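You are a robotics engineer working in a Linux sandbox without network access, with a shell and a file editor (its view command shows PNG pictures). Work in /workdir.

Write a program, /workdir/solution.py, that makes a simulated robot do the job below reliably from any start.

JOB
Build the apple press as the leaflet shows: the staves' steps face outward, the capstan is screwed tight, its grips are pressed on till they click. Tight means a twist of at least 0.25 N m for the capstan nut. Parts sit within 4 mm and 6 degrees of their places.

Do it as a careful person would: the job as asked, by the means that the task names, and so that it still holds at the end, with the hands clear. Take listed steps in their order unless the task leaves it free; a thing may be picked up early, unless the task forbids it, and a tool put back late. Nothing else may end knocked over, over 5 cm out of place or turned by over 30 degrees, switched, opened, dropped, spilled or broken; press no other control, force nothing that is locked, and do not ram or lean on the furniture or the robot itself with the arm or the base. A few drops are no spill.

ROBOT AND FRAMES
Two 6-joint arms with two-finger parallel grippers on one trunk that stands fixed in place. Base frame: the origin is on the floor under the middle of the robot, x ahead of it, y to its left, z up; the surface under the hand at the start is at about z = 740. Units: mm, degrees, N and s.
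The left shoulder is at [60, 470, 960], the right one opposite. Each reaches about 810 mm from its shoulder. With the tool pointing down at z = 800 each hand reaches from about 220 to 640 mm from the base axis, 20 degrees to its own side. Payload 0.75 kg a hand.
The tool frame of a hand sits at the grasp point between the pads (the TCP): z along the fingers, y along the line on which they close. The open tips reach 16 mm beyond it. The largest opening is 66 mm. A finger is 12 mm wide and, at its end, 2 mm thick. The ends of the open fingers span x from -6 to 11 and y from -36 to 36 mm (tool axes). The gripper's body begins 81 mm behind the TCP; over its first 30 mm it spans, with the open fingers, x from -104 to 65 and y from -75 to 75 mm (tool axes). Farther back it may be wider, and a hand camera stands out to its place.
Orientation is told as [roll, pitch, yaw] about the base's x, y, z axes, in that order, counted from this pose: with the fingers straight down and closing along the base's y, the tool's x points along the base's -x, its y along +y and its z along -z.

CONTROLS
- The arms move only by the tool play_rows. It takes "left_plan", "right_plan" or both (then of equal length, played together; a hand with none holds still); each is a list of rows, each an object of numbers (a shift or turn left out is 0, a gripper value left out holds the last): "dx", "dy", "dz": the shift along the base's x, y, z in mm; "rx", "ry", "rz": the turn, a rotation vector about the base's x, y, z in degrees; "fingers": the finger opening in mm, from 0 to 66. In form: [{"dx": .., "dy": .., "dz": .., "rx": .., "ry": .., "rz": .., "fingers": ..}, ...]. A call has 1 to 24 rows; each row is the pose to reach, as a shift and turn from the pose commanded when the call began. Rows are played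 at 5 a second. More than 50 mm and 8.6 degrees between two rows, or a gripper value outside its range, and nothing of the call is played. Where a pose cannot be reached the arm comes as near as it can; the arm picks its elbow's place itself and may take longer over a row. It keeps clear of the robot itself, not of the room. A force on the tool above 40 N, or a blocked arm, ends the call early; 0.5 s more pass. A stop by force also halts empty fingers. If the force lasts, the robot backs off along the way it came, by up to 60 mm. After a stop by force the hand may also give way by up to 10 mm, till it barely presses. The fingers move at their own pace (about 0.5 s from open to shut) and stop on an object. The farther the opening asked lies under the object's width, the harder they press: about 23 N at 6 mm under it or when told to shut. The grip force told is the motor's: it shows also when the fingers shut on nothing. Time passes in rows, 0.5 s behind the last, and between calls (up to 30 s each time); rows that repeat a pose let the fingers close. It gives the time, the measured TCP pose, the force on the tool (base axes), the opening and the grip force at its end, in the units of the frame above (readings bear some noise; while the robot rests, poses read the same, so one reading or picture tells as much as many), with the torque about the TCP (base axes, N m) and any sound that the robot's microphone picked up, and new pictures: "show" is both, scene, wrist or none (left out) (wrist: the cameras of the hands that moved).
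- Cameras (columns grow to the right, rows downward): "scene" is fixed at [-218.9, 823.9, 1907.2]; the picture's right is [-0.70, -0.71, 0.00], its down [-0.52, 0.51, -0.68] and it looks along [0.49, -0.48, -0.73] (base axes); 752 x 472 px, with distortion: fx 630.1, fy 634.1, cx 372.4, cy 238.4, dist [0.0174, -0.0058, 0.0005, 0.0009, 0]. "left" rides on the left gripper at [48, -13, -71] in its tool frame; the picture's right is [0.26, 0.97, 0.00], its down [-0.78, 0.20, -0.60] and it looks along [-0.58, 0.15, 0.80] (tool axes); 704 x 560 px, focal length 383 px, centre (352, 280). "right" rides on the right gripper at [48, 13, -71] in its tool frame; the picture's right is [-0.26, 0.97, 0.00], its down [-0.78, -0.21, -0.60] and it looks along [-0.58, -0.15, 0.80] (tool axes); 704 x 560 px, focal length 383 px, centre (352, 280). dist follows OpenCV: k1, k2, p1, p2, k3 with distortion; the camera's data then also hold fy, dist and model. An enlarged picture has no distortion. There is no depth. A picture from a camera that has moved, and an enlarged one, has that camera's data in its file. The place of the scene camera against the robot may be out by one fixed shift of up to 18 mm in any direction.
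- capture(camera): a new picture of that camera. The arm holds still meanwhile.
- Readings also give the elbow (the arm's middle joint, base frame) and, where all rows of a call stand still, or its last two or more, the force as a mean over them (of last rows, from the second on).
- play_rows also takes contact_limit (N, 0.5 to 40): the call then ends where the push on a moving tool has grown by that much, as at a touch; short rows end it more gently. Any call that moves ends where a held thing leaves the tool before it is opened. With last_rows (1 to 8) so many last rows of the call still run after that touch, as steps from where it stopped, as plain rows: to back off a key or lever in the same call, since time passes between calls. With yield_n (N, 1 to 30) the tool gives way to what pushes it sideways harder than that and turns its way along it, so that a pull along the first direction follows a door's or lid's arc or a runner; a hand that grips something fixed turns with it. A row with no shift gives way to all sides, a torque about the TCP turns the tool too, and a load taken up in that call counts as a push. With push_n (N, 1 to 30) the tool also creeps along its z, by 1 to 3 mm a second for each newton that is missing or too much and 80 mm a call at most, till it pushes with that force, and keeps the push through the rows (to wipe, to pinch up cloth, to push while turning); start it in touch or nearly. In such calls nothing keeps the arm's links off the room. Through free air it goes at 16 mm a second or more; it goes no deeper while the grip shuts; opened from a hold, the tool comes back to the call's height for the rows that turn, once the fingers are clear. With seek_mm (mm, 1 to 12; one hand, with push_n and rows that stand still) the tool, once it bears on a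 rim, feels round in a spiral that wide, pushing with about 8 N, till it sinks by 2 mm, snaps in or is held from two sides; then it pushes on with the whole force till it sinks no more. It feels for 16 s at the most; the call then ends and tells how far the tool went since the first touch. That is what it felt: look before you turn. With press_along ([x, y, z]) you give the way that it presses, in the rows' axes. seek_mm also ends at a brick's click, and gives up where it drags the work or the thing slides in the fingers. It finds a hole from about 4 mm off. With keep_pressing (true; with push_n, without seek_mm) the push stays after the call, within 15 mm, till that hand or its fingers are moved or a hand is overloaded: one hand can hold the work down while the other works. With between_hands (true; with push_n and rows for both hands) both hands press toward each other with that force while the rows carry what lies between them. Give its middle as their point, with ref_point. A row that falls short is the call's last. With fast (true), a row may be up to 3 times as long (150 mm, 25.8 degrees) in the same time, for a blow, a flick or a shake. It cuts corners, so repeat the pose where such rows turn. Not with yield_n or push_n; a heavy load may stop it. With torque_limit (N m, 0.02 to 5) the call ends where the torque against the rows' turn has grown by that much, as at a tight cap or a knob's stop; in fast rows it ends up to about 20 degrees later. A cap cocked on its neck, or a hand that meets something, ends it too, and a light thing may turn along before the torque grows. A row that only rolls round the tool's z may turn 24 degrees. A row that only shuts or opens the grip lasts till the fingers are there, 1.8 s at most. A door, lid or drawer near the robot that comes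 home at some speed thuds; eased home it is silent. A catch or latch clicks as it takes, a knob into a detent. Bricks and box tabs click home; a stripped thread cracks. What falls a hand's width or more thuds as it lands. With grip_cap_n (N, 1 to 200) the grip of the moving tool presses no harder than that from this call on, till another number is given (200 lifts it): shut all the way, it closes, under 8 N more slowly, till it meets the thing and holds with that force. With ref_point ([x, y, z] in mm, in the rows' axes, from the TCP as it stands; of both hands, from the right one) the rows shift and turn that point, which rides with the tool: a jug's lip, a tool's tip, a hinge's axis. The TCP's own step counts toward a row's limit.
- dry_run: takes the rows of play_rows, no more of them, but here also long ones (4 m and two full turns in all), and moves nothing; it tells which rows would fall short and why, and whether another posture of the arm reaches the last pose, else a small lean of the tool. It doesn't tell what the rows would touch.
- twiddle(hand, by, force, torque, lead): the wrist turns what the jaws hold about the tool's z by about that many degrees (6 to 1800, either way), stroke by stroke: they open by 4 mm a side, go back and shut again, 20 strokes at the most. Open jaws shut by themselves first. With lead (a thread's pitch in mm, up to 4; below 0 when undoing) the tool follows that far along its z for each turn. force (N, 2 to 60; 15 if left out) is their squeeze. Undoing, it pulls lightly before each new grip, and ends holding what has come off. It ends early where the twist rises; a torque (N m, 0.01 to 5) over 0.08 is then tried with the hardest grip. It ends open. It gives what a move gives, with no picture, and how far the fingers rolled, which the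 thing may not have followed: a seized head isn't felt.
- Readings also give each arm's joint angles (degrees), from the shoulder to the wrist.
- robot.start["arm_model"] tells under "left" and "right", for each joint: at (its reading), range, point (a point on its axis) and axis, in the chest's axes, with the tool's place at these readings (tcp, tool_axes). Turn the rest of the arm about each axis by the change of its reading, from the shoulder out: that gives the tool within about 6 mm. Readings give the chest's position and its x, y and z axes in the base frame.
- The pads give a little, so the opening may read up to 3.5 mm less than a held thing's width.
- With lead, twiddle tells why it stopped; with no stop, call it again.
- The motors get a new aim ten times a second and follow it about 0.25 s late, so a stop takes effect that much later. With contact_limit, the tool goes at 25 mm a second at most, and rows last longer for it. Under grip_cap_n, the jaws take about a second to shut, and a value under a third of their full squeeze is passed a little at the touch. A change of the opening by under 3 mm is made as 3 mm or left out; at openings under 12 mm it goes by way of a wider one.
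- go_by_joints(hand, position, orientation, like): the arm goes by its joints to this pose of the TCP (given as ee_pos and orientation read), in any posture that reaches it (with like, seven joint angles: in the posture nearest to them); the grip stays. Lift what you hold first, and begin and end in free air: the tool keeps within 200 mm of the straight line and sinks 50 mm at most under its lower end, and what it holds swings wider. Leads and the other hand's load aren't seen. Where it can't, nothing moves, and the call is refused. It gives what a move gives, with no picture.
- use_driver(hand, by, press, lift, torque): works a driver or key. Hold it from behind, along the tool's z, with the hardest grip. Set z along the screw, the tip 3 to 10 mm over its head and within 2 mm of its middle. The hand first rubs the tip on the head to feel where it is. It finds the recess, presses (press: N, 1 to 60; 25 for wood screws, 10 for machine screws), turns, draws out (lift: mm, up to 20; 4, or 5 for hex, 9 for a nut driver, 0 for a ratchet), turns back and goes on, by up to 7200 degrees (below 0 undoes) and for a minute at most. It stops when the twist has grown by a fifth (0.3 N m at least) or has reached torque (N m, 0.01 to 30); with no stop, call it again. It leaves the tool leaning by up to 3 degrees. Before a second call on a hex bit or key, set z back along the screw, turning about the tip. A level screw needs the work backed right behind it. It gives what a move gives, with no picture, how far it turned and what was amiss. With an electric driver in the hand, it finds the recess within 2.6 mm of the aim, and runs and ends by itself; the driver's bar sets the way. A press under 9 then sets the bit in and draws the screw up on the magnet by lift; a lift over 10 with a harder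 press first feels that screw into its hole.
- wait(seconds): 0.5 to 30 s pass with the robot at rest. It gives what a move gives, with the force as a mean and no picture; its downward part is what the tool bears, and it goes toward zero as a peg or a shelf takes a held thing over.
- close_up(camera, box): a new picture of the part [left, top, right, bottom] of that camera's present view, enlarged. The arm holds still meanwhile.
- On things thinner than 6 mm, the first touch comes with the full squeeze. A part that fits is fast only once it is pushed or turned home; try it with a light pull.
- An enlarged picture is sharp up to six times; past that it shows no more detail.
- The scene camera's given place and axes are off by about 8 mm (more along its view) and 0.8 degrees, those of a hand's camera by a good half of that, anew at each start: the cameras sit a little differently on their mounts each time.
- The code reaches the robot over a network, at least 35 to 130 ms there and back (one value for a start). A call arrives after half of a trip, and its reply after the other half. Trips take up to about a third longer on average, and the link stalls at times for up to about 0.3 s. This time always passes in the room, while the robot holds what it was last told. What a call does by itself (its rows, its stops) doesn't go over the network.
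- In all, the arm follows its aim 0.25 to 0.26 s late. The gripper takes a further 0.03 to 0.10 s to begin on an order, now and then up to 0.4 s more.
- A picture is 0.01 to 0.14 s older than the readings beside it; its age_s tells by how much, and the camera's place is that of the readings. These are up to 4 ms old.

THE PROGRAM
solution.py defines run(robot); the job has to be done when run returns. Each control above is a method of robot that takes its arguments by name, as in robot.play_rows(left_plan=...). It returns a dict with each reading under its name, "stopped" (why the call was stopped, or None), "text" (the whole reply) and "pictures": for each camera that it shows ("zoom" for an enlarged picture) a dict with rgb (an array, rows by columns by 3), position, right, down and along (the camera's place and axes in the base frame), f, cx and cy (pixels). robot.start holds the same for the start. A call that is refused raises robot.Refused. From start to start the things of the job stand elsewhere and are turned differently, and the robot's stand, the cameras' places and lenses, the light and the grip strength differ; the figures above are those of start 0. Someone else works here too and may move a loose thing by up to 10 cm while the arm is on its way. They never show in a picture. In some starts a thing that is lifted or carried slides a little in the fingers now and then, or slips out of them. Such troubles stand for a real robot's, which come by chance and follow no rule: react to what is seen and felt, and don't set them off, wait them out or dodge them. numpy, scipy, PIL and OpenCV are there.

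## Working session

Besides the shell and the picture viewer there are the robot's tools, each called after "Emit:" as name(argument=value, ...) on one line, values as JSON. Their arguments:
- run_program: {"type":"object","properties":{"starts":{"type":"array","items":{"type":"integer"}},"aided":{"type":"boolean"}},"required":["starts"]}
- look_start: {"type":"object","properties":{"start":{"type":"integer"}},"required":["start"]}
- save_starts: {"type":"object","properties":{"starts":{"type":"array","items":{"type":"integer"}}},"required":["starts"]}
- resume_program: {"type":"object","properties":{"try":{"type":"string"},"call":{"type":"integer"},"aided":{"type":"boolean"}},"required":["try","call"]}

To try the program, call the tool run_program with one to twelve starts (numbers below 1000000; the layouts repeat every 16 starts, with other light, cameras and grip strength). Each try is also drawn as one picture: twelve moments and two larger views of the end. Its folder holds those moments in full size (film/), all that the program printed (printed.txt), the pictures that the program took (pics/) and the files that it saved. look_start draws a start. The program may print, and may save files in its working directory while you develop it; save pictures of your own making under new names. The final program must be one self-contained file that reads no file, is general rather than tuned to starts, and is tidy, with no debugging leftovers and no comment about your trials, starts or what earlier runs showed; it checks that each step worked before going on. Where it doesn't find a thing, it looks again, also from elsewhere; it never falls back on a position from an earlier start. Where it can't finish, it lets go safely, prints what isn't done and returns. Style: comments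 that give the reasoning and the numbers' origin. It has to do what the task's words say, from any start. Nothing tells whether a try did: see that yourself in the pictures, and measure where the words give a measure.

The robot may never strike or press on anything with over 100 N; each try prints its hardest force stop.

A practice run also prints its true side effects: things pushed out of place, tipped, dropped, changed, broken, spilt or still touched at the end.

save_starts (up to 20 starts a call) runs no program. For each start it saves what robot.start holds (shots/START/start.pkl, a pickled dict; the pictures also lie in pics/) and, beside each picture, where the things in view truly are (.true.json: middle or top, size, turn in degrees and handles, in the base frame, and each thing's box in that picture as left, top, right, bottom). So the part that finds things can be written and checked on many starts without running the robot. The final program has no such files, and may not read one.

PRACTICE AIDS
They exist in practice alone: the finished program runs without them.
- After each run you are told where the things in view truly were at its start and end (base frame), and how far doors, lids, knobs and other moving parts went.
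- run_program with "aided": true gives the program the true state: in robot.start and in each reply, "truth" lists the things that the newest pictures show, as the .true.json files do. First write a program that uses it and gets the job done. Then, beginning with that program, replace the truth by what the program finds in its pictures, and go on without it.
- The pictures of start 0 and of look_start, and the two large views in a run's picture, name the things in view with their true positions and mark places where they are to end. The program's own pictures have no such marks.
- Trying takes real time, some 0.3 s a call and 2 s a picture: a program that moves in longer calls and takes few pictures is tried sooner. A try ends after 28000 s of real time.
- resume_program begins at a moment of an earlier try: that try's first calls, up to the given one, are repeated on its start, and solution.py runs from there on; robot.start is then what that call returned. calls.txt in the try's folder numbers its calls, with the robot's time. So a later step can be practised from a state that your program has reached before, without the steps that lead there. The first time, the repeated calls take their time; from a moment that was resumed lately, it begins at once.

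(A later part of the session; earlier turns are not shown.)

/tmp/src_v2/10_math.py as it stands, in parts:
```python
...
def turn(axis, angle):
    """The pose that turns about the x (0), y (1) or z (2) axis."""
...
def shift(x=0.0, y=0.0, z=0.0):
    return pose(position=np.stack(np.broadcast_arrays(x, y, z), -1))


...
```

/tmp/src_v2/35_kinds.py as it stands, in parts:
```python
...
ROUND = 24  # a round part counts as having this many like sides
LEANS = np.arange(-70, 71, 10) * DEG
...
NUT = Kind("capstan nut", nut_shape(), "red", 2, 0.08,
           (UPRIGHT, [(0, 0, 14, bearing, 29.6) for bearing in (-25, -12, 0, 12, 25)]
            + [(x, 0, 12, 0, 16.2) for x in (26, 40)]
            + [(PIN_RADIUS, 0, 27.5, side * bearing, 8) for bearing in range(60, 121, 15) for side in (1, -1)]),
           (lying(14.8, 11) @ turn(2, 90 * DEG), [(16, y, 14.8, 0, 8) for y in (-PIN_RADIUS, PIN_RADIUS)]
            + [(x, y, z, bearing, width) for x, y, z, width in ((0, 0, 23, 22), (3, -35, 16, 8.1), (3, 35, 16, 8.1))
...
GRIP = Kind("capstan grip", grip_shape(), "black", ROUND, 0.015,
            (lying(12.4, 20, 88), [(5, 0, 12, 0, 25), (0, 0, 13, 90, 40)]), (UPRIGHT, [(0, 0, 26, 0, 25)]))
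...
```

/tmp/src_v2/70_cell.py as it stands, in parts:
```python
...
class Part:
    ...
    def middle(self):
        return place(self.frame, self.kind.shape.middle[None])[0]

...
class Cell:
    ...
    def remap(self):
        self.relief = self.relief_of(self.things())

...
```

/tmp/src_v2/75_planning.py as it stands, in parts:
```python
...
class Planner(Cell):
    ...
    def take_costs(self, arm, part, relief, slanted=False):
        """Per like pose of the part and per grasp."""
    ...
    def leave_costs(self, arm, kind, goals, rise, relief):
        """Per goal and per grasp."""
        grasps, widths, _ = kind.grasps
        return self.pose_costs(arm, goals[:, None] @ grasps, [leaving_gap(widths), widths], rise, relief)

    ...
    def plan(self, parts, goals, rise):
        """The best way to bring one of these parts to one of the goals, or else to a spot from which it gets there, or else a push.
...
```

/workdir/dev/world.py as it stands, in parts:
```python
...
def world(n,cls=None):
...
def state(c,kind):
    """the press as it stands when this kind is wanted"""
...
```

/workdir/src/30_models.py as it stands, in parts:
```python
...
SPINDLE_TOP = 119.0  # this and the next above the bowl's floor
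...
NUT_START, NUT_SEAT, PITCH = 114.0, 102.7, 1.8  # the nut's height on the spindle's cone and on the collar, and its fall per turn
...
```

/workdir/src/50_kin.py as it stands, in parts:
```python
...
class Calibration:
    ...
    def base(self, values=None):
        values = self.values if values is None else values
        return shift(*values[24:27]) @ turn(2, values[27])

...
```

```bash
cd /workdir && cat src/90_job.py
```

```text
# ---------------------------------------------------------------- the job

SLOTS = turn(2, np.arange(8) * 45 * DEG) @ shift(SLOT_RADIUS)
CRANK_RADIUS = 47.0  # between the nut's hub and the staves
TWIST = 600.0  # N mm: over twice what is asked, since it is known only to about a quarter
PATIENCE = 14  # troubles in one step, before the job is given up


class Job(Handling):
    def __init__(self, robot):
        super().__init__(robot)
        self.within_reach = self.tried = self.checked = self.centred = False

    @property
    def unclicked(self):
        """How many grips sit on their pins without being fast. A grip snaps as it goes home, and pops if it is pulled loose."""
        return max(len(self.placed(GRIP)) - self.heard["snap"] + self.heard["pop"], 0)

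    def todo(self):
        """The steps that remain, in the leaflet's order, each with its name."""
        lacking = Counter(PARTS) - Counter(part.kind for part in self.built)
        steps = [(self.rack is None, "look over the table", self.prepare),
                 (not self.within_reach, "bring the parts within reach", self.bring_within_reach),
                 *[(lacking[kind], f"put the {kind.name} on the spindle", partial(self.stack, kind))
                   for kind in (STRAINER, BOARD, SPACER, COLLAR)],
                 (lacking[STAVE], "stand a stave in a slot", self.stand_stave),
                 (lacking[HOOP], "put the hoop on the staves", self.put_hoop),
                 (lacking[NUT], "put the capstan nut on the spindle", self.put_nut),
                 (not self.tight, "screw the capstan nut tight", self.screw_down),
                 (self.unclicked, "press the grip on till it clicks", self.press_grip),
                 (lacking[GRIP], "put a grip on the capstan", self.put_grip),
                 (not self.tried, "try the nut with the grips on", self.try_nut),
                 (not self.checked, "see that the grips are still on", self.check_grips),
                 (not self.centred, "centre the basket", self.centre_basket)]
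        return [(name, step) for count, name, step in steps for _ in range(count)]

    def work(self):
        """Always take the first step that isn't done, so that what has come undone is made good."""
        troubles, upset = Counter(), False
        while (todo := self.todo()) and troubles[len(todo)] < PATIENCE:
            (name, step), self.setbacks = todo[0], troubles[len(todo)]
            try:
                if upset:
                    self.recover()
                upset = False
                step()
            except Exception as trouble:  # a refused call, or a fit that breaks down, is a trouble like any other
                print(f"Trying to {name}: {trouble}.")
                troubles[len(todo)] += 1
                upset = True
        self.stand_clear()
        print("Not done: " + "; ".join(name for name, _ in todo) + "." if todo else "The press is built.")

    def stand_clear(self):
        """Set down what is held and take the hands away. A part that can't be set down stays held, since it would fall."""
        for _ in range(4):
            try:
                self.recover()
                for arm in self.arms.values():
                    self.withdraw(arm)
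                return
            except Exception as trouble:
                print(f"Trying to take the hands away: {trouble}.")

    @property
    def nearer_arm(self):
        return min(self.arms.values(), key=lambda arm: norm(arm.geometry.shoulder - self.base[:3, 3]))

    def prepare(self):
        self.find_base()
        for arm in sorted(self.arms.values(), key=lambda arm: norm(arm.geometry.shoulder - self.base[:3, 3])):
            self.calibrate(arm)
        self.survey()

    def bring_within_reach(self):
        """Parts behind the press can be got at only while it is low."""
        stack = [(BOARD.shape, self.base @ shift(z=14)), (SPACER.shape, self.base @ shift(z=68))]
        basket = stack + [(STAVE.shape, self.base @ slot) for slot in SLOTS]
        coming = {**dict.fromkeys((STRAINER, BOARD, SPACER, COLLAR), stack), **dict.fromkeys((HOOP, NUT, GRIP), basket), STAVE: stack}
        for _ in range(8 - self.setbacks):  # what can't be moved now gets another chance when its turn comes
            if not self.bring_forward(coming):
                break
        self.within_reach = True

    def leave(self, arm, seat, rise):
        """Let go of a part over its seat and see that it has got there, the right way round."""
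        tool, kind = arm.tool, arm.held.kind
        try:
            self.release(arm, self.built, seat, rise)
            part, pictures = self.built[-1], [self.shoot(arm)]
            doubt = spread(1.5, 1.5, 3, 1.5, 1.5, 0.1 if kind.sides == ROUND else 5 if kind is NUT else 1.5)
            while not self.refit(part, pictures[-1], doubt) or self.flipped(part, pictures):
                if len(pictures) == 3:
                    raise Trouble(f"the {kind.name} isn't seen in its place")
                pictures.append(self.look_at(arm, kind, self.base @ seat, tool, True))
            if kind is NUT:  # it may sit at any turn
                seat = seat @ turn(2, yaw_of(inverse(seat) @ part.frame))
            # A grip rests a little higher till it is pressed on.
            if kind.astray(part.frame, seat) > (7 if kind is GRIP else 4):
                raise Trouble(f"the {kind.name} doesn't sit in its place")
            part.frame = seat
            self.remap()
        except Trouble:
            if not arm.held:
                self.lose(self.built[-1])
            raise

    def flipped(self, part, pictures):
        fits = flip_fits(part.kind, [picture.covered(self.things([part])) for picture in pictures], self.base @ part.frame)
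        return max(fit.surplus for fit in fits) > fits[0].surplus + CLEAR_LEAD

    def stack(self, kind):
        level = max((place(part.frame, part.kind.points)[:, 2].max() for part in self.built), default=0.0)
        entry = SPINDLE_TOP - level
        self.bring(kind, shift(z=level) @ kind.likes, entry, 2, partial(self.leave, rise=entry + 18))

    def stand_stave(self):
        """Fill the slot that would be hardest to get at with all the others filled."""
        empty = [slot for slot in SLOTS if all(apart(STAVE, slot, part.frame) > 20 for part in self.placed(STAVE))]

        def hardship(slot):
            relief = self.relief_of(self.things() + [(STAVE.shape, self.base @ other) for other in empty if other is not slot])
            return sum(min(self.leave_costs(arm, STAVE, self.base @ slot[None], 36, relief).min(), 6) for arm in self.arms.values())

        self.bring(STAVE, max(empty, key=hardship)[None], SLOT_TOP, 1, partial(self.leave, rise=36))

    def put_hoop(self):
        """The inner finger has no room beside a stave, so the hoop is let go half way down their tops."""
        self.bring(HOOP, shift(z=STAVE_STEP) @ HOOP.likes, STAVE_TOP - STAVE_STEP, 10, partial(self.leave, rise=34))

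    def put_nut(self):
        seats = shift(z=NUT_START) @ turn(2, np.arange(ROUND) * 2 * np.pi / ROUND)
        self.bring(NUT, seats, SPINDLE_TOP - NUT_START, -4, partial(self.leave, rise=35))

    # ---- the capstan nut

    def screw_down(self):
        """Push the bar round with a shut hand, half a turn a stroke, along the side on which the hand moves away from its shoulder.

        The hand leans back, so on the other side the finger's shank would meet the bar first.
        """
        nut, centre, arm = self.placed(NUT)[0], self.base[:3, 3], self.nearer_arm
        outward = shift(*centre) @ turn(2, np.arctan2(*(centre - arm.geometry.shoulder)[1::-1]))

        def tools(angles, level, lean):
            spots = shift(CRANK_RADIUS * np.cos(angles), CRANK_RADIUS * np.sin(angles), level)
            return outward @ spots @ TOOL_DOWN @ turn(1, -lean) @ shift(*-TIP)

        lean = next((lean for lean in np.arange(20, 50, 5) * DEG
                     if arm.strain(arm.geometry.joints(tools(0.0, NUT_START + 48, lean))) < 1.0), 50 * DEG)
        if self.setbacks:
            self.sight_nut(arm)
        for _ in range(30):
            level = nut.frame[2, 3]
            # The finger comes down 28 degrees behind the bar and leaves it some 30 degrees past straight ahead.
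            first = (yaw_of(inverse(outward) @ self.base @ nut.frame) + 10 * DEG) % np.pi + 18 * DEG
            self.go(arm, arm.geometry.joints(tools(first, level + 45, lean)), 0)
            arm.slide(tools(first, level + 8, lean), 6)
            arm.settle(tools(first, level + 8, lean), TIP, 2.0, 2)
            if level > NUT_SEAT + 2.2:
                arc = np.linspace(first, -5 * DEG, int(first / (6 * DEG)) + 2)[1:]
                arm.follow(arm.geometry.joints(tools(arc, level + 8, lean)), free=False)
                tight = False
            else:
                tight = self.wind(arm, TIP, first + 5 * DEG, 14 * DEG)
            last = np.arctan2(*place(inverse(outward) @ arm.tool, TIP[None])[0, 1::-1]) % (2 * np.pi)
            arm.slide(tools(last + 12 * DEG, level + 8, lean), 4, free=False)
            arm.rise(40)
            turned = wrap(last - first + np.pi / 2) - np.pi / 2
            nut.frame = (shift(z=level + PITCH * turned / (2 * np.pi))
                         @ turn(2, yaw_of(inverse(self.base) @ outward) + last - (15 if tight else 27) * DEG))
            self.remap()
            self.sight_nut(arm, self.shoot(arm))
            if tight:
                self.tight = True
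                return
        raise Trouble("the capstan nut doesn't get tight")

    def sight_nut(self, arm, picture=None):
        """Measure how far the nut has been turned; if it isn't where it was thought to be, from elsewhere and at any turn."""
        nut = self.placed(NUT)[0]
        if picture and self.refit(nut, picture, spread(0.5, 0.5, 2, 1, 1, 10)):
            return
        for _ in range(3):
            self.go(arm, self.nearest(arm, vantage_points(arm, place(self.base, nut.middle[None]), (200, 300), (45, 80))), OPEN)
            if self.refit(nut, self.shoot(arm), spread(0.7, 0.7, 3, 1.5, 1.5, 45)):
                return
        if not self.tight and nut.frame[2, 3] > NUT_START - 2 * PITCH:  # any lower, the thread holds it
            self.lose(nut)
        raise Trouble("the capstan nut isn't seen on the spindle")

    def wind(self, arm, point, sweep, ahead):
        """Carry a point of the tool clockwise round the spindle by steps, feeling the twist; says whether the nut got tight.

        The bar lies ahead of the point by an angle. Each step is sized to add what force is still wanted.
        """
        start, force = arm.tool, 0.0
        spoke = (place(start, point[None])[0] - self.base[:3, 3]) * [1, 1, 0]
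        lever, angle = norm(spoke) * np.cos(ahead), 0.0
        try:
            for _ in range(60):
                now = place(arm.tool, point[None])[0] - self.base[:3, 3]
                angle += wrap(np.arctan2(spoke[1], spoke[0]) - np.arctan2(now[1], now[0]) - angle)
                if angle > sweep or force * lever > TWIST:
                    break
                normal = np.cross(turn(2, -angle - ahead)[:3, :3] @ unit(spoke), UP)
                levers = normal @ arm.levers(point)
                lag = levers / arm.STIFFNESS
                step = min(0.6 * (TWIST / lever - force) * 1000 * (lag @ levers) / lever + 2 * DEG, 10 * DEG)
                aim = arm.geometry.joints(shift(*(turn(2, -angle - step)[:3, :3] @ spoke - spoke)) @ start) + force * lag
                arm.follow(aim[None], free=False)
                force = max(normal @ arm.felt(point, aim), 0)
        except Stopped:
            return force * lever > TWIST / 2
        arm.push(point, np.zeros(3))
        return force * lever > TWIST

    def put_grip(self):
        """The fingers slip at about 18 N, less than a grip may need, so it is set on its pin and pressed from above."""
        nut = self.placed(NUT)[0]
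        pins = [pin for pin in shift(np.array([PIN_RADIUS, -PIN_RADIUS]), 0, BAR_TOP)
                if all(norm((nut.frame @ pin - grip.frame)[:3, 3]) > 20 for grip in self.placed(GRIP))]
        self.bring(GRIP, np.concatenate([pin @ GRIP.likes for pin in pins]), PIN_TOP - BAR_TOP, 0, partial(self.leave, rise=35), nut)

    def press_grip(self):
        """Press straight down on the grip with the lower corner of a shut hand, harder and harder till it snaps."""
        grips, wanted = self.placed(GRIP), self.unclicked
        grip = grips[self.setbacks % len(grips) if self.heard["pop"] else -1]  # a pop doesn't tell which one is loose
        self.tried = self.checked = False
        spot = place(self.base @ grip.frame, np.array([[0, 0, GRIP_TOP + 8]]))
        arm, corner, _ = self.poise(spot, lambda leans: TIP - np.outer(np.sign(leans), [6, 0, 0]))
        with suppress(Stopped):
            arm.slide(shift(z=-9) @ arm.tool, 2, free=False)
            for force in range(8, 45, 6):
                if self.unclicked < wanted or place(arm.tool, corner[None])[0, 2] < spot[0, 2] - 16:  # or nothing bears the hand
                    break
                arm.push(corner, -force * UP)
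        arm.rise(30)
        if self.unclicked >= wanted:
            self.sight_grips()
            raise Trouble("the grip doesn't click")

    def sight_grips(self):
        """Measure the nut and the grips on it. A grip that further pictures from other sides don't show either is lost."""
        self.sight_nut(self.nearer_arm)
        pictures = [self.picture(*self.shots[-1])]
        for grip in self.placed(GRIP):
            seat, spot = grip.frame, place(self.base, grip.middle[None])[0]
            for count in (0, 1, 2, 3):
                views = self.surround(spot, pictures, count) if count else pictures
                if views and self.refit(grip, views[-1], spread(2, 2, 2, 2, 2, 0.1)) and GRIP.astray(grip.frame, seat) < 7:
                    break
                grip.frame = seat
            else:
                self.lose(grip)
                raise Trouble("a grip isn't seen on its pin")

    def poise(self, spots, points, cost=lambda arm, tools: 0):
        """Bring a point of a shut hand to one of these spots, from above, in the least awkward way; gives the arm, the point and which spot.

        The point may depend on the hand's lean; the cost is a further one, for an arm's tool poses per spot and way.
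        """
        leans = np.tile(LEANS, ROUND)
        points = points(leans)
        tools = shift(*spots.T)[:, None] @ shut_hands() @ shift(*(TIP - points).T)
        costs = {arm: self.pose_costs(arm, tools, [0], 30, self.relief) + abs(leans) + cost(arm, tools) for arm in self.arms.values()}
        arm = min(costs, key=lambda arm: costs[arm].min())
        if costs[arm].min() == np.inf:
            raise Trouble("no hand can get there")
        spot, way = np.unravel_index(costs[arm].argmin(), tools.shape[:2])
        self.go(arm, arm.geometry.joints(shift(z=30) @ tools[spot, way]), 0)
        arm.slide(tools[spot, way], 5)
        arm.settle(tools[spot, way], points[way], 1.0)
        return arm, points[way], spot

    def try_nut(self):
        """Pressing the grips on can ease the nut, so push one of them round till it is tight again.

        The side of a finger bears on the grip's solid top, since the thin ends could catch in its groove and pull it off.
        """
        if self.setbacks:
            self.sight_nut(self.nearer_arm)
        arms_of_bar, side = self.base @ self.placed(NUT)[0].frame @ NUT.likes, TIP - [0, 0, 8]
        spots = place(arms_of_bar @ turn(2, 28 * DEG), np.array([[PIN_RADIUS, 0, BAR_TOP + 27]]))[:, 0]
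        pushes = -arms_of_bar[:, None, :3, 1]

        def awkwardness(arm, tools):
            # A push across the arm's reach is felt best. It should run along the fingers' closing line, and not the way they point.
            reach = unit((self.base[:3, 3] - arm.geometry.shoulder) * [1, 1, 0])
            return (dot(pushes, reach) ** 2 + 2 * (1 - abs(dot(pushes, tools[..., :3, 1])))
                    + 6 * np.maximum(dot(pushes, tools[..., :3, 2]), 0))

        arm, _, _ = self.poise(spots, lambda leans: np.tile(side, (len(leans), 1)), awkwardness)
        start = arm.tool
        tight = self.wind(arm, side, 38 * DEG, 9 * DEG)
        arm.slide(start, 4, free=False)
        arm.rise(40)
        if not tight:
            raise Trouble("the capstan nut doesn't get tight")
        self.tried = True

    def check_grips(self):
        self.sight_grips()
        self.checked = True

    # ---- the basket

    def centre_basket(self):
        """The staves can lean in their slots, so that a touch may leave the hoop 7 mm off centre. Push it back, watching it."""
        hoop = self.placed(HOOP)[0]
        for _ in range(6):
            self.sight_hoop(hoop)
            if norm(hoop.frame[:2, 3]) < 2.2:
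                self.centred = True
                return
            # The push goes on the outside of the hoop, or on the inside of a stave across from there.
            sides = [self.base @ hoop.frame @ like for like in HOOP.likes if (hoop.frame @ like)[:2, 0] @ unit(hoop.frame[:2, 3]) > 0.7]
            spots = np.concatenate([place(side, np.array([[85.0, 0, 4], [-48, 0, 4]])) for side in sides])
            arm, _, spot = self.poise(spots, lambda leans: np.tile(TIP, (len(leans), 1)))
            start, way = arm.tool, -sides[spot // 2][:3, 0]
            wanted = -self.base[:3, :3] @ hoop.frame[:3, 3] @ way
            self.refit(hoop, self.shoot(arm), spread(2, 2, 1, 1, 1, 2))
            before = self.base @ hoop.frame
            for travel in np.arange(1.5, 13 + wanted, 1.5):
                arm.slide(shift(*travel * way) @ start, 2, free=False)
                self.refit(hoop, self.shoot(arm), spread(1.5, 1.5, 0.5, 0.5, 0.5, 1))
                if (self.base @ hoop.frame - before)[:3, 3] @ way > wanted - 1:
                    break
            arm.slide(start, 4, free=False)
            arm.rise(40)
        raise Trouble("the hoop doesn't stay centred")

    def sight_hoop(self, hoop):
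        """Measure the hoop against the base in one picture from high above."""
        arm = self.nearer_arm
        rim = place(self.base @ hoop.frame @ HOOP.likes, np.array([[72.0, 0, 16]]))[:, 0]
        for _ in range(3):
            joints = vantage_points(arm, rim.mean(0), (190, 300), (50, 90), 12000)
            self.go(arm, self.nearest(arm, joints[in_view(arm, joints, rim).all(1)]), OPEN)
            picture = self.shoot(arm)
            self.sight_support(arm, picture, None)
            if self.refit(hoop, self.picture(*self.shots[-1]), spread(4, 4, 1, 1, 1, 3)):
                return
        raise Trouble("the hoop isn't seen in its place")


def run(robot):
    Job(robot).work()
```

```bash
cd /workdir && cat dev/world.py && cat dev/x && cat dev/ed.py && cat dev/mc.py | head -60 && cat src/70_cell.py
```

```text
from lib import *
LAY=pickle.load(open('/workdir/tmp/layouts.pkl','rb'))
BLOCKS,BASES={},{}
for n,(f,b) in pickle.load(open('/workdir/tmp/blocks.pkl','rb')).items(): BLOCKS[n]=roofs(*f); BASES[n]=b
def world(n,cls=None):
    c=(cls or Job)(FakeRobot(n)); T=LAY[n]
    st=np.array([t['centre'] for t in T if t['name']=='stave']); rc=(st.min(0)+st.max(0))[:2]/2
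    c.calibration.values[24:28]=[rc[0]+120,rc[1]-250,792,0]; c.rack=shift(*rc,740)@turn(2,np.pi)
    c.loose=[Part(STAVE,c.rack@s) for s in RACK_PLACES]
    for t in T:
        if t['name'] in ('stave','leaflet'): continue
        k=KINDS[t['name']]; f=turn(2,t['yaw']*DEG)@k.rests[0]
        m=place(f,k.shape.middle[None])[0]; c.loose.append(Part(k,shift(t['centre'][0]-m[0],t['centre'][1]-m[1],740)@f))
    c.blocks=roofs(rc[0]+120+195,1000,rc[1]-250-300,rc[1]-250+200,740+LEAFLET_HEIGHT)
    if n in BLOCKS: c.blocks=BLOCKS[n].moved(shift(*(c.base[:2,3]-BASES[n])))
    del c.easel; upgrade(c) if n in BLOCKS else setattr(c,'easel',c.blocks)
    c.remap(); return c
def state(c,kind):
    """the press as it stands when this kind is wanted"""
    order=[(STRAINER,shift(z=0)),(BOARD,shift(z=14)),(SPACER,shift(z=42)),(SPACER,shift(z=68)),(COLLAR,shift(z=94))]+[(STAVE,s) for s in SLOTS]+[(HOOP,shift(z=89)),(NUT,shift(z=103)),(GRIP,None)]
    c.built=[]
    for k,f in order:
        if k is kind: break
        c.built.append(Part(k,f))
    return c
#!/bin/bash
cd /workdir/dev; PYTHONPATH=$PYTHONPATH:/workdir/dev python3 "$@"
import glob
def F(n): return glob.glob('/workdir/src/%s*.py' % n)[0] if n[0].isdigit() else '/workdir/dev/' + n
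def sub(n, a, b):
    p = F(n); s = open(p).read(); assert s.count(a) >= 1, (p, a); open(p, 'w').write(s.replace(a, b, 1))
def cut(n, a, b, new):
    """replace from the start of a up to the start of b (b='' -> end of file)"""
    p = F(n); s = open(p).read(); i = s.index(a); j = s.index(b, i + 1) if b else len(s); open(p, 'w').write(s[:i] + new + s[j:])
"""dev/x mc.py kind way count seed: dropped parts, ideal actions; prints dead ends"""
from lib import *
RUNS=['040_start48','040_start51','040_start53','040_start56','040_start57','040_start59','040_start60','042_start49','042_start50','042_start52','042_start54','042_start55','042_start58','042_start61']
from world import state
def setup(kind,frame0,rng):
    run=RUNS[rng.integers(len(RUNS))]; c=ck(sorted(glob.glob(f'/workdir/runs/{run}/ck_*.pkl'))[0]); state(c,kind)
    order=[STRAINER,BOARD,SPACER,COLLAR,STAVE,HOOP,NUT,GRIP]
    c.loose=[p for p in c.loose if order.index(p.kind)>=order.index(kind)]
    mine=[p for p in c.loose if p.kind is kind]; rng.shuffle(mine); src=mine[0]; c.loose.remove(src)
    if kind is STAVE:
        k=rng.integers(8); far=np.argsort([-s[0,3] for s in SLOTS]); c.built+=[Part(STAVE,SLOTS[i]) for i in far[:7]]
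        c.loose=[p for p in c.loose if p.kind is not STAVE]; seats=SLOTS[far[7]][None]; e,r=SLOT_TOP,1
    elif kind is NUT: seats=shift(z=NUT_START)@turn(2,np.arange(ROUND)*2*np.pi/ROUND); e,r=5,-4
    elif kind is HOOP: seats=shift(z=STAVE_STEP)@HOOP.likes; e,r=16,10
    elif kind is GRIP: seats=np.concatenate([shift(z=103)@pin@GRIP.likes for pin in shift(np.array([PIN_RADIUS,-PIN_RADIUS]),0,BAR_TOP)[:1]]); e,r=16,0; c.loose=[]
    else:
        level=max((place(p.frame,p.kind.points)[:,2].max() for p in c.built),default=0.); seats=shift(z=level)@kind.likes; e,r=SPINDLE_TOP-level,2
        c.loose=[p for p in c.loose if p.kind is not kind]
    c.remap()
    while True:
        xy=src.middle[:2]+(c.base[:2,3]-src.middle[:2])*rng.uniform(0,.8)+rng.normal(0,55,2)
        f=turn(2,rng.uniform(0,2*np.pi))@frame0; m=place(f,kind.shape.middle[None])[0]; f=shift(*(xy-m[:2]),c.table)@f
        pts=place(f,kind.points)
        if xy[0]>c.area[0][0] and (c.relief.height(pts,1)<=c.table).all(): break
    p=Part(kind,f); c.loose.append(p); c.remap()
    return run,c,p,c.base@seats,e,r
def solve(c,p,goals,e,r):
    acts=[]
    for _ in range(7):
        plan=c.plan([p],shift(z=r+1)@goals,e-r+18)
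        if plan is None:
            s=c.plan_shove(p)
            if s is None: return False,acts
            acts.append('S%.0f'%s.cost); p.frame=shift(*s.travel[:3,3]*(1-8/norm(s.travel[:3,3])))@p.frame
        elif plan.final: return True,acts+['F%.1f'%plan.cost]
        else: acts.append('R%.0f'%plan.cost); p.frame=p.kind.plain(plan.goal)
        c.remap()
    return False,acts
def pic(c,p,t):
    h=c.relief.layers[:,0].reshape(1750,850)/4; y=int(c.base[1,3])
    im=cv2.applyColorMap(np.clip(h*1.6+25*(h>0),0,255).astype(np.uint8),cv2.COLORMAP_TURBO)
    for q in place(p.frame,p.kind.points): cv2.circle(im,(int(q[0]-150),int(q[1]+900)),1,(255,255,255))
    im=im[900+y-420:900+y+420,0:650]
    return label(cv2.resize(np.ascontiguousarray(np.rot90(np.flipud(im))),None,fx=.45,fy=.45,interpolation=cv2.INTER_AREA),t)
if __name__=='__main__':
    kind=[k for k in KINDS.values() if sys.argv[1] in k.name and 'rack' not in k.name][0]
    frame0=kind.rests[int(sys.argv[2])] if sys.argv[2][0]!='u' else turn(0,float(sys.argv[2][1:])*DEG); frame0=shift(z=-place(frame0,kind.points)[:,2].min())@frame0
    seeds=[int(s) for s in sys.argv[3].split(',')] if ',' in sys.argv[3] else range(int(sys.argv[3]))
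    bad=[];ims=[];cnt=Counter(); t0=time.time()
    for seed in seeds:
        run,c,p,goals,e,r=setup(kind,frame0,np.random.default_rng(seed)); m=p.middle; im=pic(c,p,str(seed))
        ok,acts=solve(c,p,goals,e,r); cnt[''.join(a[0] for a in acts)+'' if ok else 'FAIL']+=1
        if not ok: print(' ',seed,run[-2:],m[:2].round(),acts,flush=True); ims.append(im); bad.append(seed)
    print(kind.name,sys.argv[2],dict(cnt),','.join(map(str,bad)),'%.0fs'%(time.time()-t0))
    if ims: mont(ims[:16],'/workdir/tmp/mc_%s%s.png'%(sys.argv[1],sys.argv[2]),4,1)


# ---------------------------------------------------------------- the work cell

TABLE = 740.0  # as told; the calibration says where it truly is
# The part of the table in the arms' reach, from the press, which is bolted to its middle.
NEAR_CORNER, FAR_CORNER = np.array([-240, -640]), np.array([330, 560])
# The blue top, in tiles since a face that reaches behind a camera isn't drawn; and the wooden rim.
TABLE_TOP = sum((roofs(x, x + 70, np.arange(-636, 600, 79), np.arange(-557, 640, 79), -BOWL_FLOOR) for x in range(-152, 410, 70)),
                roofs(-222, -152, np.arange(-636, 600, 79), np.arange(-557, 640, 79), -BOWL_FLOOR))
TABLE_RIM = roofs([-260, -260], [-222, 500], [-680, -680], [680, -636], 0.5 - BOWL_FLOOR)
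WALL = -830.0  # to the right of the press
LEAFLET_HEIGHT = 290.0
# The robot's stand and its arms' feet, as far out as it keeps its own hands off them; 20 mm are added for the readings' errors.
STAND = roofs(0, [195, 230, 230], [-900, -590, 350], [850, -350, 590], [865, 900, 900])
# What there is to find, the largest first, since each find is masked out of the next search.
PARTS = {BOARD: 1, STRAINER: 1, HOOP: 1, NUT: 1, SPACER: 2, COLLAR: 1, GRIP: 2, STAVE: 8}


def easel(x, y, table):
    """Steps over the leaflet, from where strips of the table are blocked. It leans back by 30 degrees; a hand may count on 27."""
    central, depths = abs(y - np.median(y)) < 450, np.arange(0, 145, 8)
    near = central & (x < x[central].min() + 110)
    foot = np.polyval(theilslopes(x[near], y[near], method="joint")[:2], y)
    # What stands in front of the line of its foot is something else, and keeps its whole height.
    starts = np.maximum(x[:, None], np.where(x > foot - 15, foot, 0)[:, None] + depths)
    strip, step = np.nonzero(np.diff(starts, append=np.inf))
    return roofs(starts[strip, step] - 2.5, 1000, y[strip] - 2.5, y[strip] + 2.5,
                 table + LEAFLET_HEIGHT - (depths[-1] - depths[step]) / np.tan(27 * DEG))


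class Part:
    def __init__(self, kind, frame):
        self.kind, self.frame = kind, frame

    @property
    def middle(self):
        return place(self.frame, self.kind.shape.middle[None])[0]

    def overlaps(self, other):
        """Whether the two surfaces cut through each other, as two fits to one thing do."""
        gaps = KDTree(place(other.frame, other.kind.points)).query(place(self.frame, self.kind.points))[0]
        return np.mean(gaps < 4) > 0.2


class Cell:
    """The two arms, and what is known of the things around them."""

    def __init__(self, robot):
        self.robot = robot
        self.calibration = Calibration({hand: Geometry(robot.start, hand) for hand in HANDS}, [500, 50, TABLE + BOWL_FLOOR])
        self.heard = Counter()  # how often the microphone has picked up each sound
        self.arms = {hand: Arm(robot, hand, self.calibration, self.heard) for hand in HANDS}
        self.bodies = {hand: Body(arm) for hand, arm in self.arms.items()}
        self.shots = deque(maxlen=60)  # the latest pictures, as they came
        self.away = set()
        self.rack = None
        self.last_seen = {}  # per kind, the pose from which one of its parts went missing
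        self.loose, self.built = [], []  # built parts have their poses in the base's frame
        # Till the table has been looked at, all of it counts as taller than the press, and its far side as tall as the leaflet.
        self.blocks = self.easel = roofs([200, 680], 1000, -900, 850, [TABLE + 200, TABLE + LEAFLET_HEIGHT])
        self.remap()

    @property
    def base(self):
        return self.calibration.base()

    @property
    def table(self):
        return self.base[2, 3] - BOWL_FLOOR

    def placed(self, kind):
        return [part for part in self.built if part.kind is kind]

    def things(self, without=()):
        """Shape and pose of the press as it stands, the rack and the loose parts."""
        return ([(BASE, self.base)] + [(RACK, self.rack)] * (self.rack is not None)
                + [(part.kind.shape, self.base @ part.frame) for part in self.built if part not in without]
                + [(part.kind.shape, part.frame) for part in self.loose if part not in without])

    def relief_of(self, things):
        wall = roofs(0, 1200, -1200, max(self.base[1, 3] + WALL, -895), 1700)
        return Relief(self.table, things + [(self.easel + wall + STAND, np.eye(4))], self.area[0][0] + 10)

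    def hunting_ground(self):
        """The relief with the leaflet as an upright block, so that its drawings aren't taken for parts.

        What falls on the leaflet slides down to its foot. So the block is set back by the 20 mm that shadow and margin added, and 8 more.
        """
        return Relief(self.table, self.things() + [(self.blocks, shift(28)), (STAND, np.eye(4))])

    def remap(self):
        self.relief = self.relief_of(self.things())

    # ---- moving and looking

    def go(self, arm, joints, fingers=None):
        """Bring an arm to a posture, with the other one out on its own side."""
        for other in self.arms.values():
            if other is not arm:
                self.withdraw(other)
        self.away.discard(arm.hand)
        self.move(arm, joints, fingers, 25 if arm.held else 35)

    def withdraw(self, arm):
        if arm.hand not in self.away:
            self.move(arm, np.array([0, -18, 98, 0, 85, 0]) * DEG, None if arm.held else OPEN, 40)
            self.away.add(arm.hand)

    def move(self, arm, joints, fingers, speed):
        """Go by a free way. The fingers take their new opening first, once they are clear of what they would sweep."""
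        body = self.bodies[arm.hand]
        if fingers is not None and abs(fingers - arm.gap) > 2:
            heights = np.arange(0, 80, 10)
            postures = arm.geometry.joints(shift(z=heights) @ arm.tool)
            room = np.min([body.room(self.relief, postures, gap)[0] for gap in np.linspace(arm.gap, fingers, 5)], 0)
            if room[0] < 5:
                arm.rise(heights[room.clip(None, 8).argmax()])
        cargo = place(arm.held.frame, arm.held.kind.points) if arm.held else np.zeros((0, 3))
        arm.travel(body.route(self.relief, joints, arm.gap if fingers is None else fingers, cargo), fingers, speed)

    def shoot(self, arm):
        data = self.robot.capture(camera=arm.hand)["pictures"][arm.hand]
        self.shots.append((arm.hand, data, arm.gap))
        return self.picture(*self.shots[-1])

    def picture(self, hand, data, gap):
        camera = self.calibration.camera(hand, self.calibration.read_joints(hand, data))
        return Picture(data, camera, finger_occluders(camera @ inverse(self.calibration.mount(hand)), gap))

    def free_postures(self, arm, joints, count):
        joints = joints[arm.strain(joints) < 1.0][:count]
        return joints[self.bodies[arm.hand].clearance(self.relief, joints, OPEN) > 15]

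    def nearest(self, arm, joints):
        joints = self.free_postures(arm, joints[np.argsort(arm.distance(joints, arm.joints))], 200)
        if not len(joints):
            raise Trouble(f"the {arm.hand} camera can't get a view")
        return joints[0]

    # ---- calibration

    def red_disc(self, picture):
        """The place where the picture looks most like the red base, and the share of the base that shows there."""
        grid = level_grid([265, -600], [800, 600], TABLE + BOWL_FLOOR + 15, 4)
        pixels = picture.project(grid)
        red, blue, _ = cv2.split(picture.image.colours(pixels))
        evidence = sample(picture.clear, pixels) * (1.5 * ((red > 0.6) & (abs(blue) < 0.45 * red)) - 0.5)
        patch = cv2.getStructuringElement(cv2.MORPH_ELLIPSE, (51, 51)).astype(np.float32)
        share = cv2.filter2D(evidence, -1, patch / patch.sum(), borderType=cv2.BORDER_CONSTANT)
        best = np.unravel_index(share.argmax(), share.shape)
        return grid[best], share[best]

    def find_base(self):
        """Roughly where the base is, from the first pictures or else from looks along the table."""
        pictures = [self.picture(hand, self.robot.start["pictures"][hand], OPEN) for hand in HANDS]
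        spot, share = max(map(self.red_disc, pictures), key=lambda found: found[1])
        for y in (100, -100, 300, -300, 450, -450):
            if share > 0.25:
                self.calibration.expect(spot)
                return
            arm = self.arms["left" if y > 0 else "right"]
            self.go(arm, self.nearest(arm, vantage_points(arm, [480, y, TABLE], (380, 480), (50, 90))), OPEN)
            spot, share = self.red_disc(self.shoot(arm))
        raise Trouble("the press base isn't to be seen")

    def calibrate(self, arm):
        """Look at the base, each time from where the calibration is least sure, till it predicts what is seen."""
        calibration, hand, misses = self.calibration, arm.hand, 0
        for _ in range(24):
            good = calibration.count(hand)
            rim = place(self.base, np.array([[75.0, 0, 20], [-75, 0, 20], [0, 75, 20], [0, -75, 20]]))
            joints = vantage_points(arm, rim.mean(0), (240, 430), (36, 88), 12000)
            joints = self.free_postures(arm, joints[in_view(arm, joints, rim).all(1)], 150)
            if not len(joints):
                raise Trouble(f"the {hand} camera can't get a view of the base")
            doubts = np.sqrt(np.trace(calibration.base_doubt(hand, joints - arm.offsets)[:, :3, :3], axis1=1, axis2=2))
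            if good >= 7 and doubts.max() < 1.0:
                return
            self.go(arm, joints[np.argmax(np.log(doubts) - arm.distance(joints, arm.joints) / (4000 if good else 300))], OPEN)
            picture = self.shoot(arm)
            guess, doubt = self.base, calibration.base_doubt(hand, arm.readings)
            if not good:
                spot, share = self.red_disc(picture)
                guess, doubt = pose(guess[:3, :3], np.r_[spot[:2], guess[2, 3]]), spread(8, 8, 16, 3.5, 3.5, 7)
                if not calibration.views and share > 0.25:
                    calibration.expect(spot)
            seen = any(self.sight_base(picture, guess, doubt, tries) for tries in (1500, 6000))
            misses = 0 if seen else misses + 1
            if misses >= 3 and good < 4:  # an early view must have been wrong
                calibration.forget(hand)
        if calibration.count(hand) < 6:
            raise Trouble(f"the {hand} arm couldn't be calibrated on the base")

    def sight_base(self, picture, guess, doubt, tries=1000):
        """Fit the base in the latest picture and, if half its edges are found, add that to the calibration."""
        hand, data, _ = self.shots[-1]
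        fit = fit_shape(BASE, [picture], guess, doubt, True, tries)
        if fit.share < 0.5 or fit.count < 100:
            return False
        fit = refine(BASE, [picture], fit.frame, fit.frame, spread(5, 5, 5, 3, 3, 3), (0.8, 0.6, 0.6), True)
        return self.calibration.add(hand, self.calibration.read_joints(hand, data), inverse(picture.frame) @ fit.frame, fit.covariance)

    # ---- keeping track of the table

    @property
    def area(self):
        return self.base[:2, 3] + NEAR_CORNER, self.base[:2, 3] + FAR_CORNER

    def missing(self):
        """How many parts of each kind are unaccounted for."""
        held = [arm.held for arm in self.arms.values() if arm.held]
        return Counter(PARTS) - Counter(part.kind for part in self.loose + self.built + held)

    def best_view(self, targets, distances, elevations, worth):
        """Go to the posture, of either arm, whose view is worth most for its way, and give the picture; None if none is worth anything."""
        choices = []
        for arm in self.arms.values():
            joints = self.free_postures(arm, vantage_points(arm, targets, distances, elevations), 100)
            eyes = (arm.geometry.tool(joints) @ self.calibration.mount(arm.hand))[:, :3, 3]
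            cost = arm.distance(joints, arm.joints) / 2000 + 0.3 * (arm.hand in self.away)
            choices += [(value, arm, posture) for value, posture in zip(worth(arm, joints, eyes) / (1 + cost), joints)]
        value, arm, posture = max(choices, key=lambda choice: choice[0], default=(0, None, None))
        if value <= 0:
            return None
        self.go(arm, posture, OPEN)
        return self.shoot(arm)

    def scan(self, points, pictures):
        """Add to the pictures till they show nearly all of these points from well above."""
        relief = self.hunting_ground() if self.rack is not None else Relief(self.table, self.things())
        wanted = points[:, 2] > relief.height(points)

        def well_seen(eyes):
            return (norm(eyes - points) < 560) & (unit(eyes - points)[..., 2] > 0.66)

        def shown(picture):
            return picture.sees(points) & well_seen(picture.eye) & relief.shows(picture.eye, points)

        def worth(arm, joints, eyes):
            return (in_view(arm, joints, points, relief) & well_seen(eyes[:, None]) & wanted).sum(1) - len(points) / 200

        for picture in pictures:
            wanted &= ~shown(picture)
        for _ in range(24):
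            picture = wanted.any() and self.best_view(points[wanted], (300, 480), (50, 90), worth)
            if not picture:
                break
            pictures.append(picture)
            wanted &= ~shown(picture)

    def surround(self, spot, pictures, count):
        """Pictures that show a spot from nearby and from different sides. Those lacking are taken, and added to the others."""
        points, chosen = spot + RANDOM.uniform(-25, 25, (20, 3)), []
        points[:, 2] = np.maximum(points[:, 2], self.relief.height(points) + 8)

        def value(seen, eyes):
            fresh = np.min([angle_between(eyes - spot, other.eye - spot) for other in chosen] + [np.full(eyes.shape[:-1], 0.8)], 0)
            return seen.mean(-1) * fresh / 0.8 * np.minimum(280 / norm(eyes - spot), 1)

        def worth(arm, joints, eyes):
            return value(in_view(arm, joints, points, self.relief), eyes) - 0.1

        for _ in range(count):
            values = [value(picture.sees(points) & self.relief.shows(picture.eye, points), picture.eye) for picture in pictures]
            if max(values, default=0) > 0.5:
                chosen.append(pictures[np.argmax(values)])
            elif picture := self.best_view(spot, (230, 400), (45, 90), worth):
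                pictures.append(picture)
                chosen.append(picture)
        return chosen

    def survey(self):
        """The first look over the whole table, to which the calibration's pictures add much."""
        points = level_grid(*self.area, self.table + 10, 30).reshape(-1, 3)
        pictures = [self.picture(*shot) for shot in self.shots]
        for _ in range(3):
            self.scan(points, pictures)
            self.find_rack(pictures)
            if self.rack is not None:
                self.blocks = self.easel = STAND  # the others were only assumed
                self.observe(pictures)
                self.find_blocks(pictures)
                return
            pictures = []
        raise Trouble("the stave rack isn't to be seen")

    def find_rack(self, pictures):
        pictures = [picture.covered(self.things()) for picture in pictures]
        for frame in candidates(FULL_RACK, pictures, *self.area, Relief(self.table, self.things()), 2):
            fit = measure(FULL_RACK, pictures, frame, 5, 4)
            if fit:
                self.rack = fit.frame
                self.loose += [Part(STAVE, self.rack @ spot) for spot in RACK_PLACES]
                return

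    def find_blocks(self, pictures):
        """Wherever no picture shows bare table and no known thing explains it, something as tall as the leaflet stands."""
        low, high = self.area
        grid = level_grid([self.base[0, 3] + 120, low[1] + 30], high + [150, 110], self.table, 5)
        painted, view = paint_map([picture.covered([]) for picture in pictures], "table", grid)
        bare = cv2.morphologyEx(((painted > 0.5) & (view > 0)).any(0).astype(np.uint8), cv2.MORPH_OPEN, np.ones((3, 3)))
        hidden = (bare == 0) & (Relief(self.table, self.things()).height(grid, 8) <= self.table)
        hidden = cv2.morphologyEx(hidden.astype(np.uint8), cv2.MORPH_OPEN, np.ones((11, 11)))
        hidden = cv2.dilate(hidden, np.ones((3, 3)))
        hidden[-1] = 1
        # Each strip of the table counts as blocked from its first hidden point to the far edge.
        x, y, _ = grid[hidden.argmax(0), np.arange(grid.shape[1])].T
        self.blocks = roofs(x - 2.5, 1000, y - 2.5, y + 2.5, self.table + LEAFLET_HEIGHT)
        self.easel = easel(x, y, self.table)
        self.remap()

    def observe(self, pictures, measured=None):
        """Bring the parts that lie flat on the table, but for one just measured, up to date; says whether any has gone or turned up."""
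        before, unseen = list(self.loose), []
        for part in (part for part in before if part is not measured and part.kind is not STAVE):
            views = [paint_share(part.kind, picture.covered(self.things([part])), part.frame, "table") for picture in pictures]
            bare = [bare for bare, visible in views if visible > 0.6]
            if not bare:
                unseen.append(part)
            elif min(bare) > 0.45:
                self.lose(part)
        pictures = [picture.covered(self.things() + [(TABLE_RIM, self.base)]) for picture in pictures]
        for kind in (kind for kind in PARTS if kind is not STAVE):
            # A part that isn't in view where it was may have been moved into view.
            moved = [part for part in unseen if part.kind is kind]
            count = self.missing()[kind] + len(moved)
            frames = candidates(kind, pictures, *self.area, self.hunting_ground(), count + 2) if count else []
            for fit in sorted(filter(None, (measure(kind, pictures, frame, 4, 6) for frame in frames)), key=lambda fit: -fit.share):
                part = Part(kind, fit.frame)
                if fit.share < 0.56 or not (self.missing()[kind] or moved) or any(part.overlaps(other) for other in self.loose):
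                    continue
                if not self.missing()[kind]:
                    moved.sort(key=lambda other: -norm(other.middle - part.middle))
                    self.loose.remove(moved.pop())
                self.loose.append(part)
                pictures = [picture.covered([(kind.shape, fit.frame)]) for picture in pictures]
        if self.loose != before:
            self.remap()
        return self.loose != before

    def lose(self, part):
        """Forget a part that isn't where it was thought to be, but for a place to look for it."""
        if part in self.built:
            self.built.remove(part)
            self.last_seen[part.kind] = self.base @ part.frame
        else:
            self.loose.remove(part)
            self.last_seen[part.kind] = part.frame
        self.remap()

    def clues(self, kind, pictures):
        return [Clues(picture, kind, self.things(), (TABLE_TOP, self.base)) for picture in pictures]

    def search(self, kind, reaches):
        """Look for a missing part, however it lies, in ever wider squares round its last place; says whether it was found."""
        near, ground = Part(kind, self.last_seen.setdefault(kind, self.base)).middle, self.hunting_ground()
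        near = np.r_[np.clip(near[:2], *self.area), min(near[2], self.relief.height(near, 8) + 10)]
        pictures, tried = [], []
        self.surround(near, pictures, 3)
        for reach in reaches:
            low, high = np.clip([near[:2] - reach, near[:2] + reach], *self.area)
            points = level_grid(low, high, 0.0, 30).reshape(-1, 3)
            points[:, 2] = np.minimum(ground.height(points, 4) + 8, self.table + 200)
            self.scan(points, pictures)
            # Among things of its own paint a part may show nothing but its edges, so its last place is always tried.
            for spot in suspects(kind, self.clues(kind, pictures), ground, low, high, 3) + [near]:
                if all(norm((spot - other)[:2]) > 25 for other in tried):
                    tried.append(spot)
                    if self.pin_down(kind, spot, pictures, ground):
                        return True
        return False

    def pin_down(self, kind, spot, pictures, ground):
        """Find a part's pose near a spot. A doubtful find gets further pictures, as does one that might lie another way round."""
        for count in (3, 5):
            clues = self.clues(kind, self.surround(spot, pictures, count))
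            views = [clue.picture.covered(self.things()) for clue in clues]
            frames = hunt(kind, clues, ground, spot, self.last_seen[kind]) if len(clues) > 1 else []
            fits = [fit_any_way(kind, views, frame, self.table) for frame in frames]
            merit, fit = max(((plausibility(kind, clues, ground, fit), fit) for fit in fits), key=lambda pair: pair[0], default=(0, None))
            if merit < 0.3:
                break
            part = Part(kind, fit.frame)
            clear = all(other.surplus < fit.surplus - 2 * CLEAR_LEAD for other in flip_fits(kind, views, fit.frame)[1:])
            if merit > 0.55 and clear and norm(part.middle - spot) < 60 or merit > 0.45 and count > 3:
                self.loose.append(part)
                self.remap()
                return True
            spot = part.middle
        return False
```

```bash
cd /workdir && cat > /tmp/e.py <<'E'
from world import *
import time
seats = shift(z=NUT_START) @ turn(2, np.arange(ROUND) * 2 * np.pi / ROUND)
base_g = NUT.grasps
n_up = len(NUT.ways[0][1])*len(LEANS)
idx=np.arange(len(base_g[1]))
pin=(base_g[1]==8)&(idx<n_up)
for n in range(16):
    c=world(n); state(c,NUT)
    c.loose=[p for p in c.loose if p.kind in (NUT,GRIP)]
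    c.remap()
    p=[q for q in c.loose if q.kind is NUT][0]
    goals=shift(z=-3)@c.base@seats
    out=[]
    for h,arm in c.arms.items():
        take=c.take_costs(arm,p,c.relief).min(0); leave=c.leave_costs(arm,NUT,goals,SPINDLE_TOP-NUT_START+4+18,c.relief).min(0)
        tot=take+leave
        for name,m in (('pin',pin),('hub',(base_g[1]>20)&(idx<n_up)),('bar',(base_g[1]==16.2))):
            out.append('%s %s t%.1f f%.1f'%(h[0],name,take[m].min(),tot[m].min()))
    print(n,p.middle[:2].round(),' | '.join(o for o in out if 'tinf' not in o))
    for extra in (0,3):
        NUT.__dict__['grasps']=(base_g[0],base_g[1],base_g[2]+extra*pin)
        try:
            pl=c.plan([p],goals,SPINDLE_TOP-NUT_START+4+18)
            print('    extra',extra,type(pl).__name__,pl.arm.hand,'%.1f'%pl.cost,getattr(pl,'width',None),getattr(pl,'final',None))
        except Exception as e: print('    extra',extra,e)
    NUT.__dict__['grasps']=base_g
E
time dev/x /tmp/e.py
```

```text
0 [591.  20.] r pin t2.5 f3.5
    extra 0 Grasp right 3.5 8.0 True
    extra 3 Grasp right 6.5 8.0 True
1 [ 590. -417.] r pin t1.6 f2.8 | r hub t0.7 f1.6 | r bar t1.4 f2.2
    extra 0 Grasp right 1.6 29.6 True
    extra 3 Grasp right 1.6 29.6 True
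2 [ 577. -206.] r pin t1.7 f2.5 | r hub t0.8 f1.6 | r bar t1.9 f2.7
    extra 0 Grasp right 1.6 29.6 True
    extra 3 Grasp right 1.6 29.6 True
3 [ 346. -256.] r pin t1.6 f3.3 | r hub t0.7 f5.7 | r bar t1.4 f4.2
    extra 0 Grasp right 3.3 8.0 True
    extra 3 Grasp right 4.2 16.2 True
4 [591. -86.] r pin t1.9 f2.5
    extra 0 Grasp right 2.5 8.0 True
    extra 3 Grasp right 5.1 8.0 True
5 [ 559. -270.] r pin t1.6 f2.2 | r hub t0.7 f2.0 | r bar t1.4 finf
    extra 0 Grasp right 2.0 29.6 True
    extra 3 Grasp right 2.0 29.6 True
6 [ 601. -168.] r pin t1.7 f2.0 | r hub t0.9 f1.4 | r bar t1.5 f1.9
    extra 0 Grasp right 1.4 29.6 True
    extra 3 Grasp right 1.4 29.6 True
7 [576.  19.] r pin t3.2 f4.4
    extra 0 Grasp right 4.4 8.0 True
    extra 3 Grasp right 7.4 8.0 True
8 [ 652. -575.] r pin t1.7 f2.0 | r hub t0.8 f1.4 | r bar t1.5 f1.9
    extra 0 Grasp right 1.4 29.6 True
    extra 3 Grasp right 1.4 29.6 True
9 [670.  83.] 
    extra 0 no hand can get at the capstan nut
    extra 3 no hand can get at the capstan nut
10 [ 563. -100.] l pin t5.1 f5.4 | r pin t1.7 f3.0 | r hub t0.9 f5.3 | r bar t1.6 f4.1
    extra 0 Grasp right 3.0 8.0 True
    extra 3 Grasp right 4.1 16.2 True
11 [562. -90.] r pin t1.7 f2.5 | r hub t0.9 f2.6 | r bar t2.0 finf
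    extra 0 Grasp right 2.5 8.0 True
    extra 3 Grasp right 2.6 29.6 True
12 [ 594. -219.] r pin t1.7 f2.7 | r hub t0.9 f2.5 | r bar t2.7 finf
    extra 0 Grasp right 2.5 29.6 True
    extra 3 Grasp right 2.5 29.6 True
13 [ 599. -312.] r pin t1.6 f2.0 | r hub t0.8 f1.3 | r bar t1.4 f1.8
    extra 0 Grasp right 1.3 29.6 True
    extra 3 Grasp right 1.3 29.6 True
14 [655. -83.] r pin t2.6 f3.5 | r hub t3.2 f7.2 | r bar t2.2 f4.6
    extra 0 Grasp right 3.5 8.0 True
    extra 3 Grasp right 4.6 16.2 True
15 [ 584. -325.] r pin t1.6 f2.9 | r hub t0.7 f4.9 | r bar t1.5 f3.9
    extra 0 Grasp right 2.9 8.0 True
    extra 3 Grasp right 3.9 16.2 True
real	0m55.121s
user	0m54.153s
sys	0m0.680s
```

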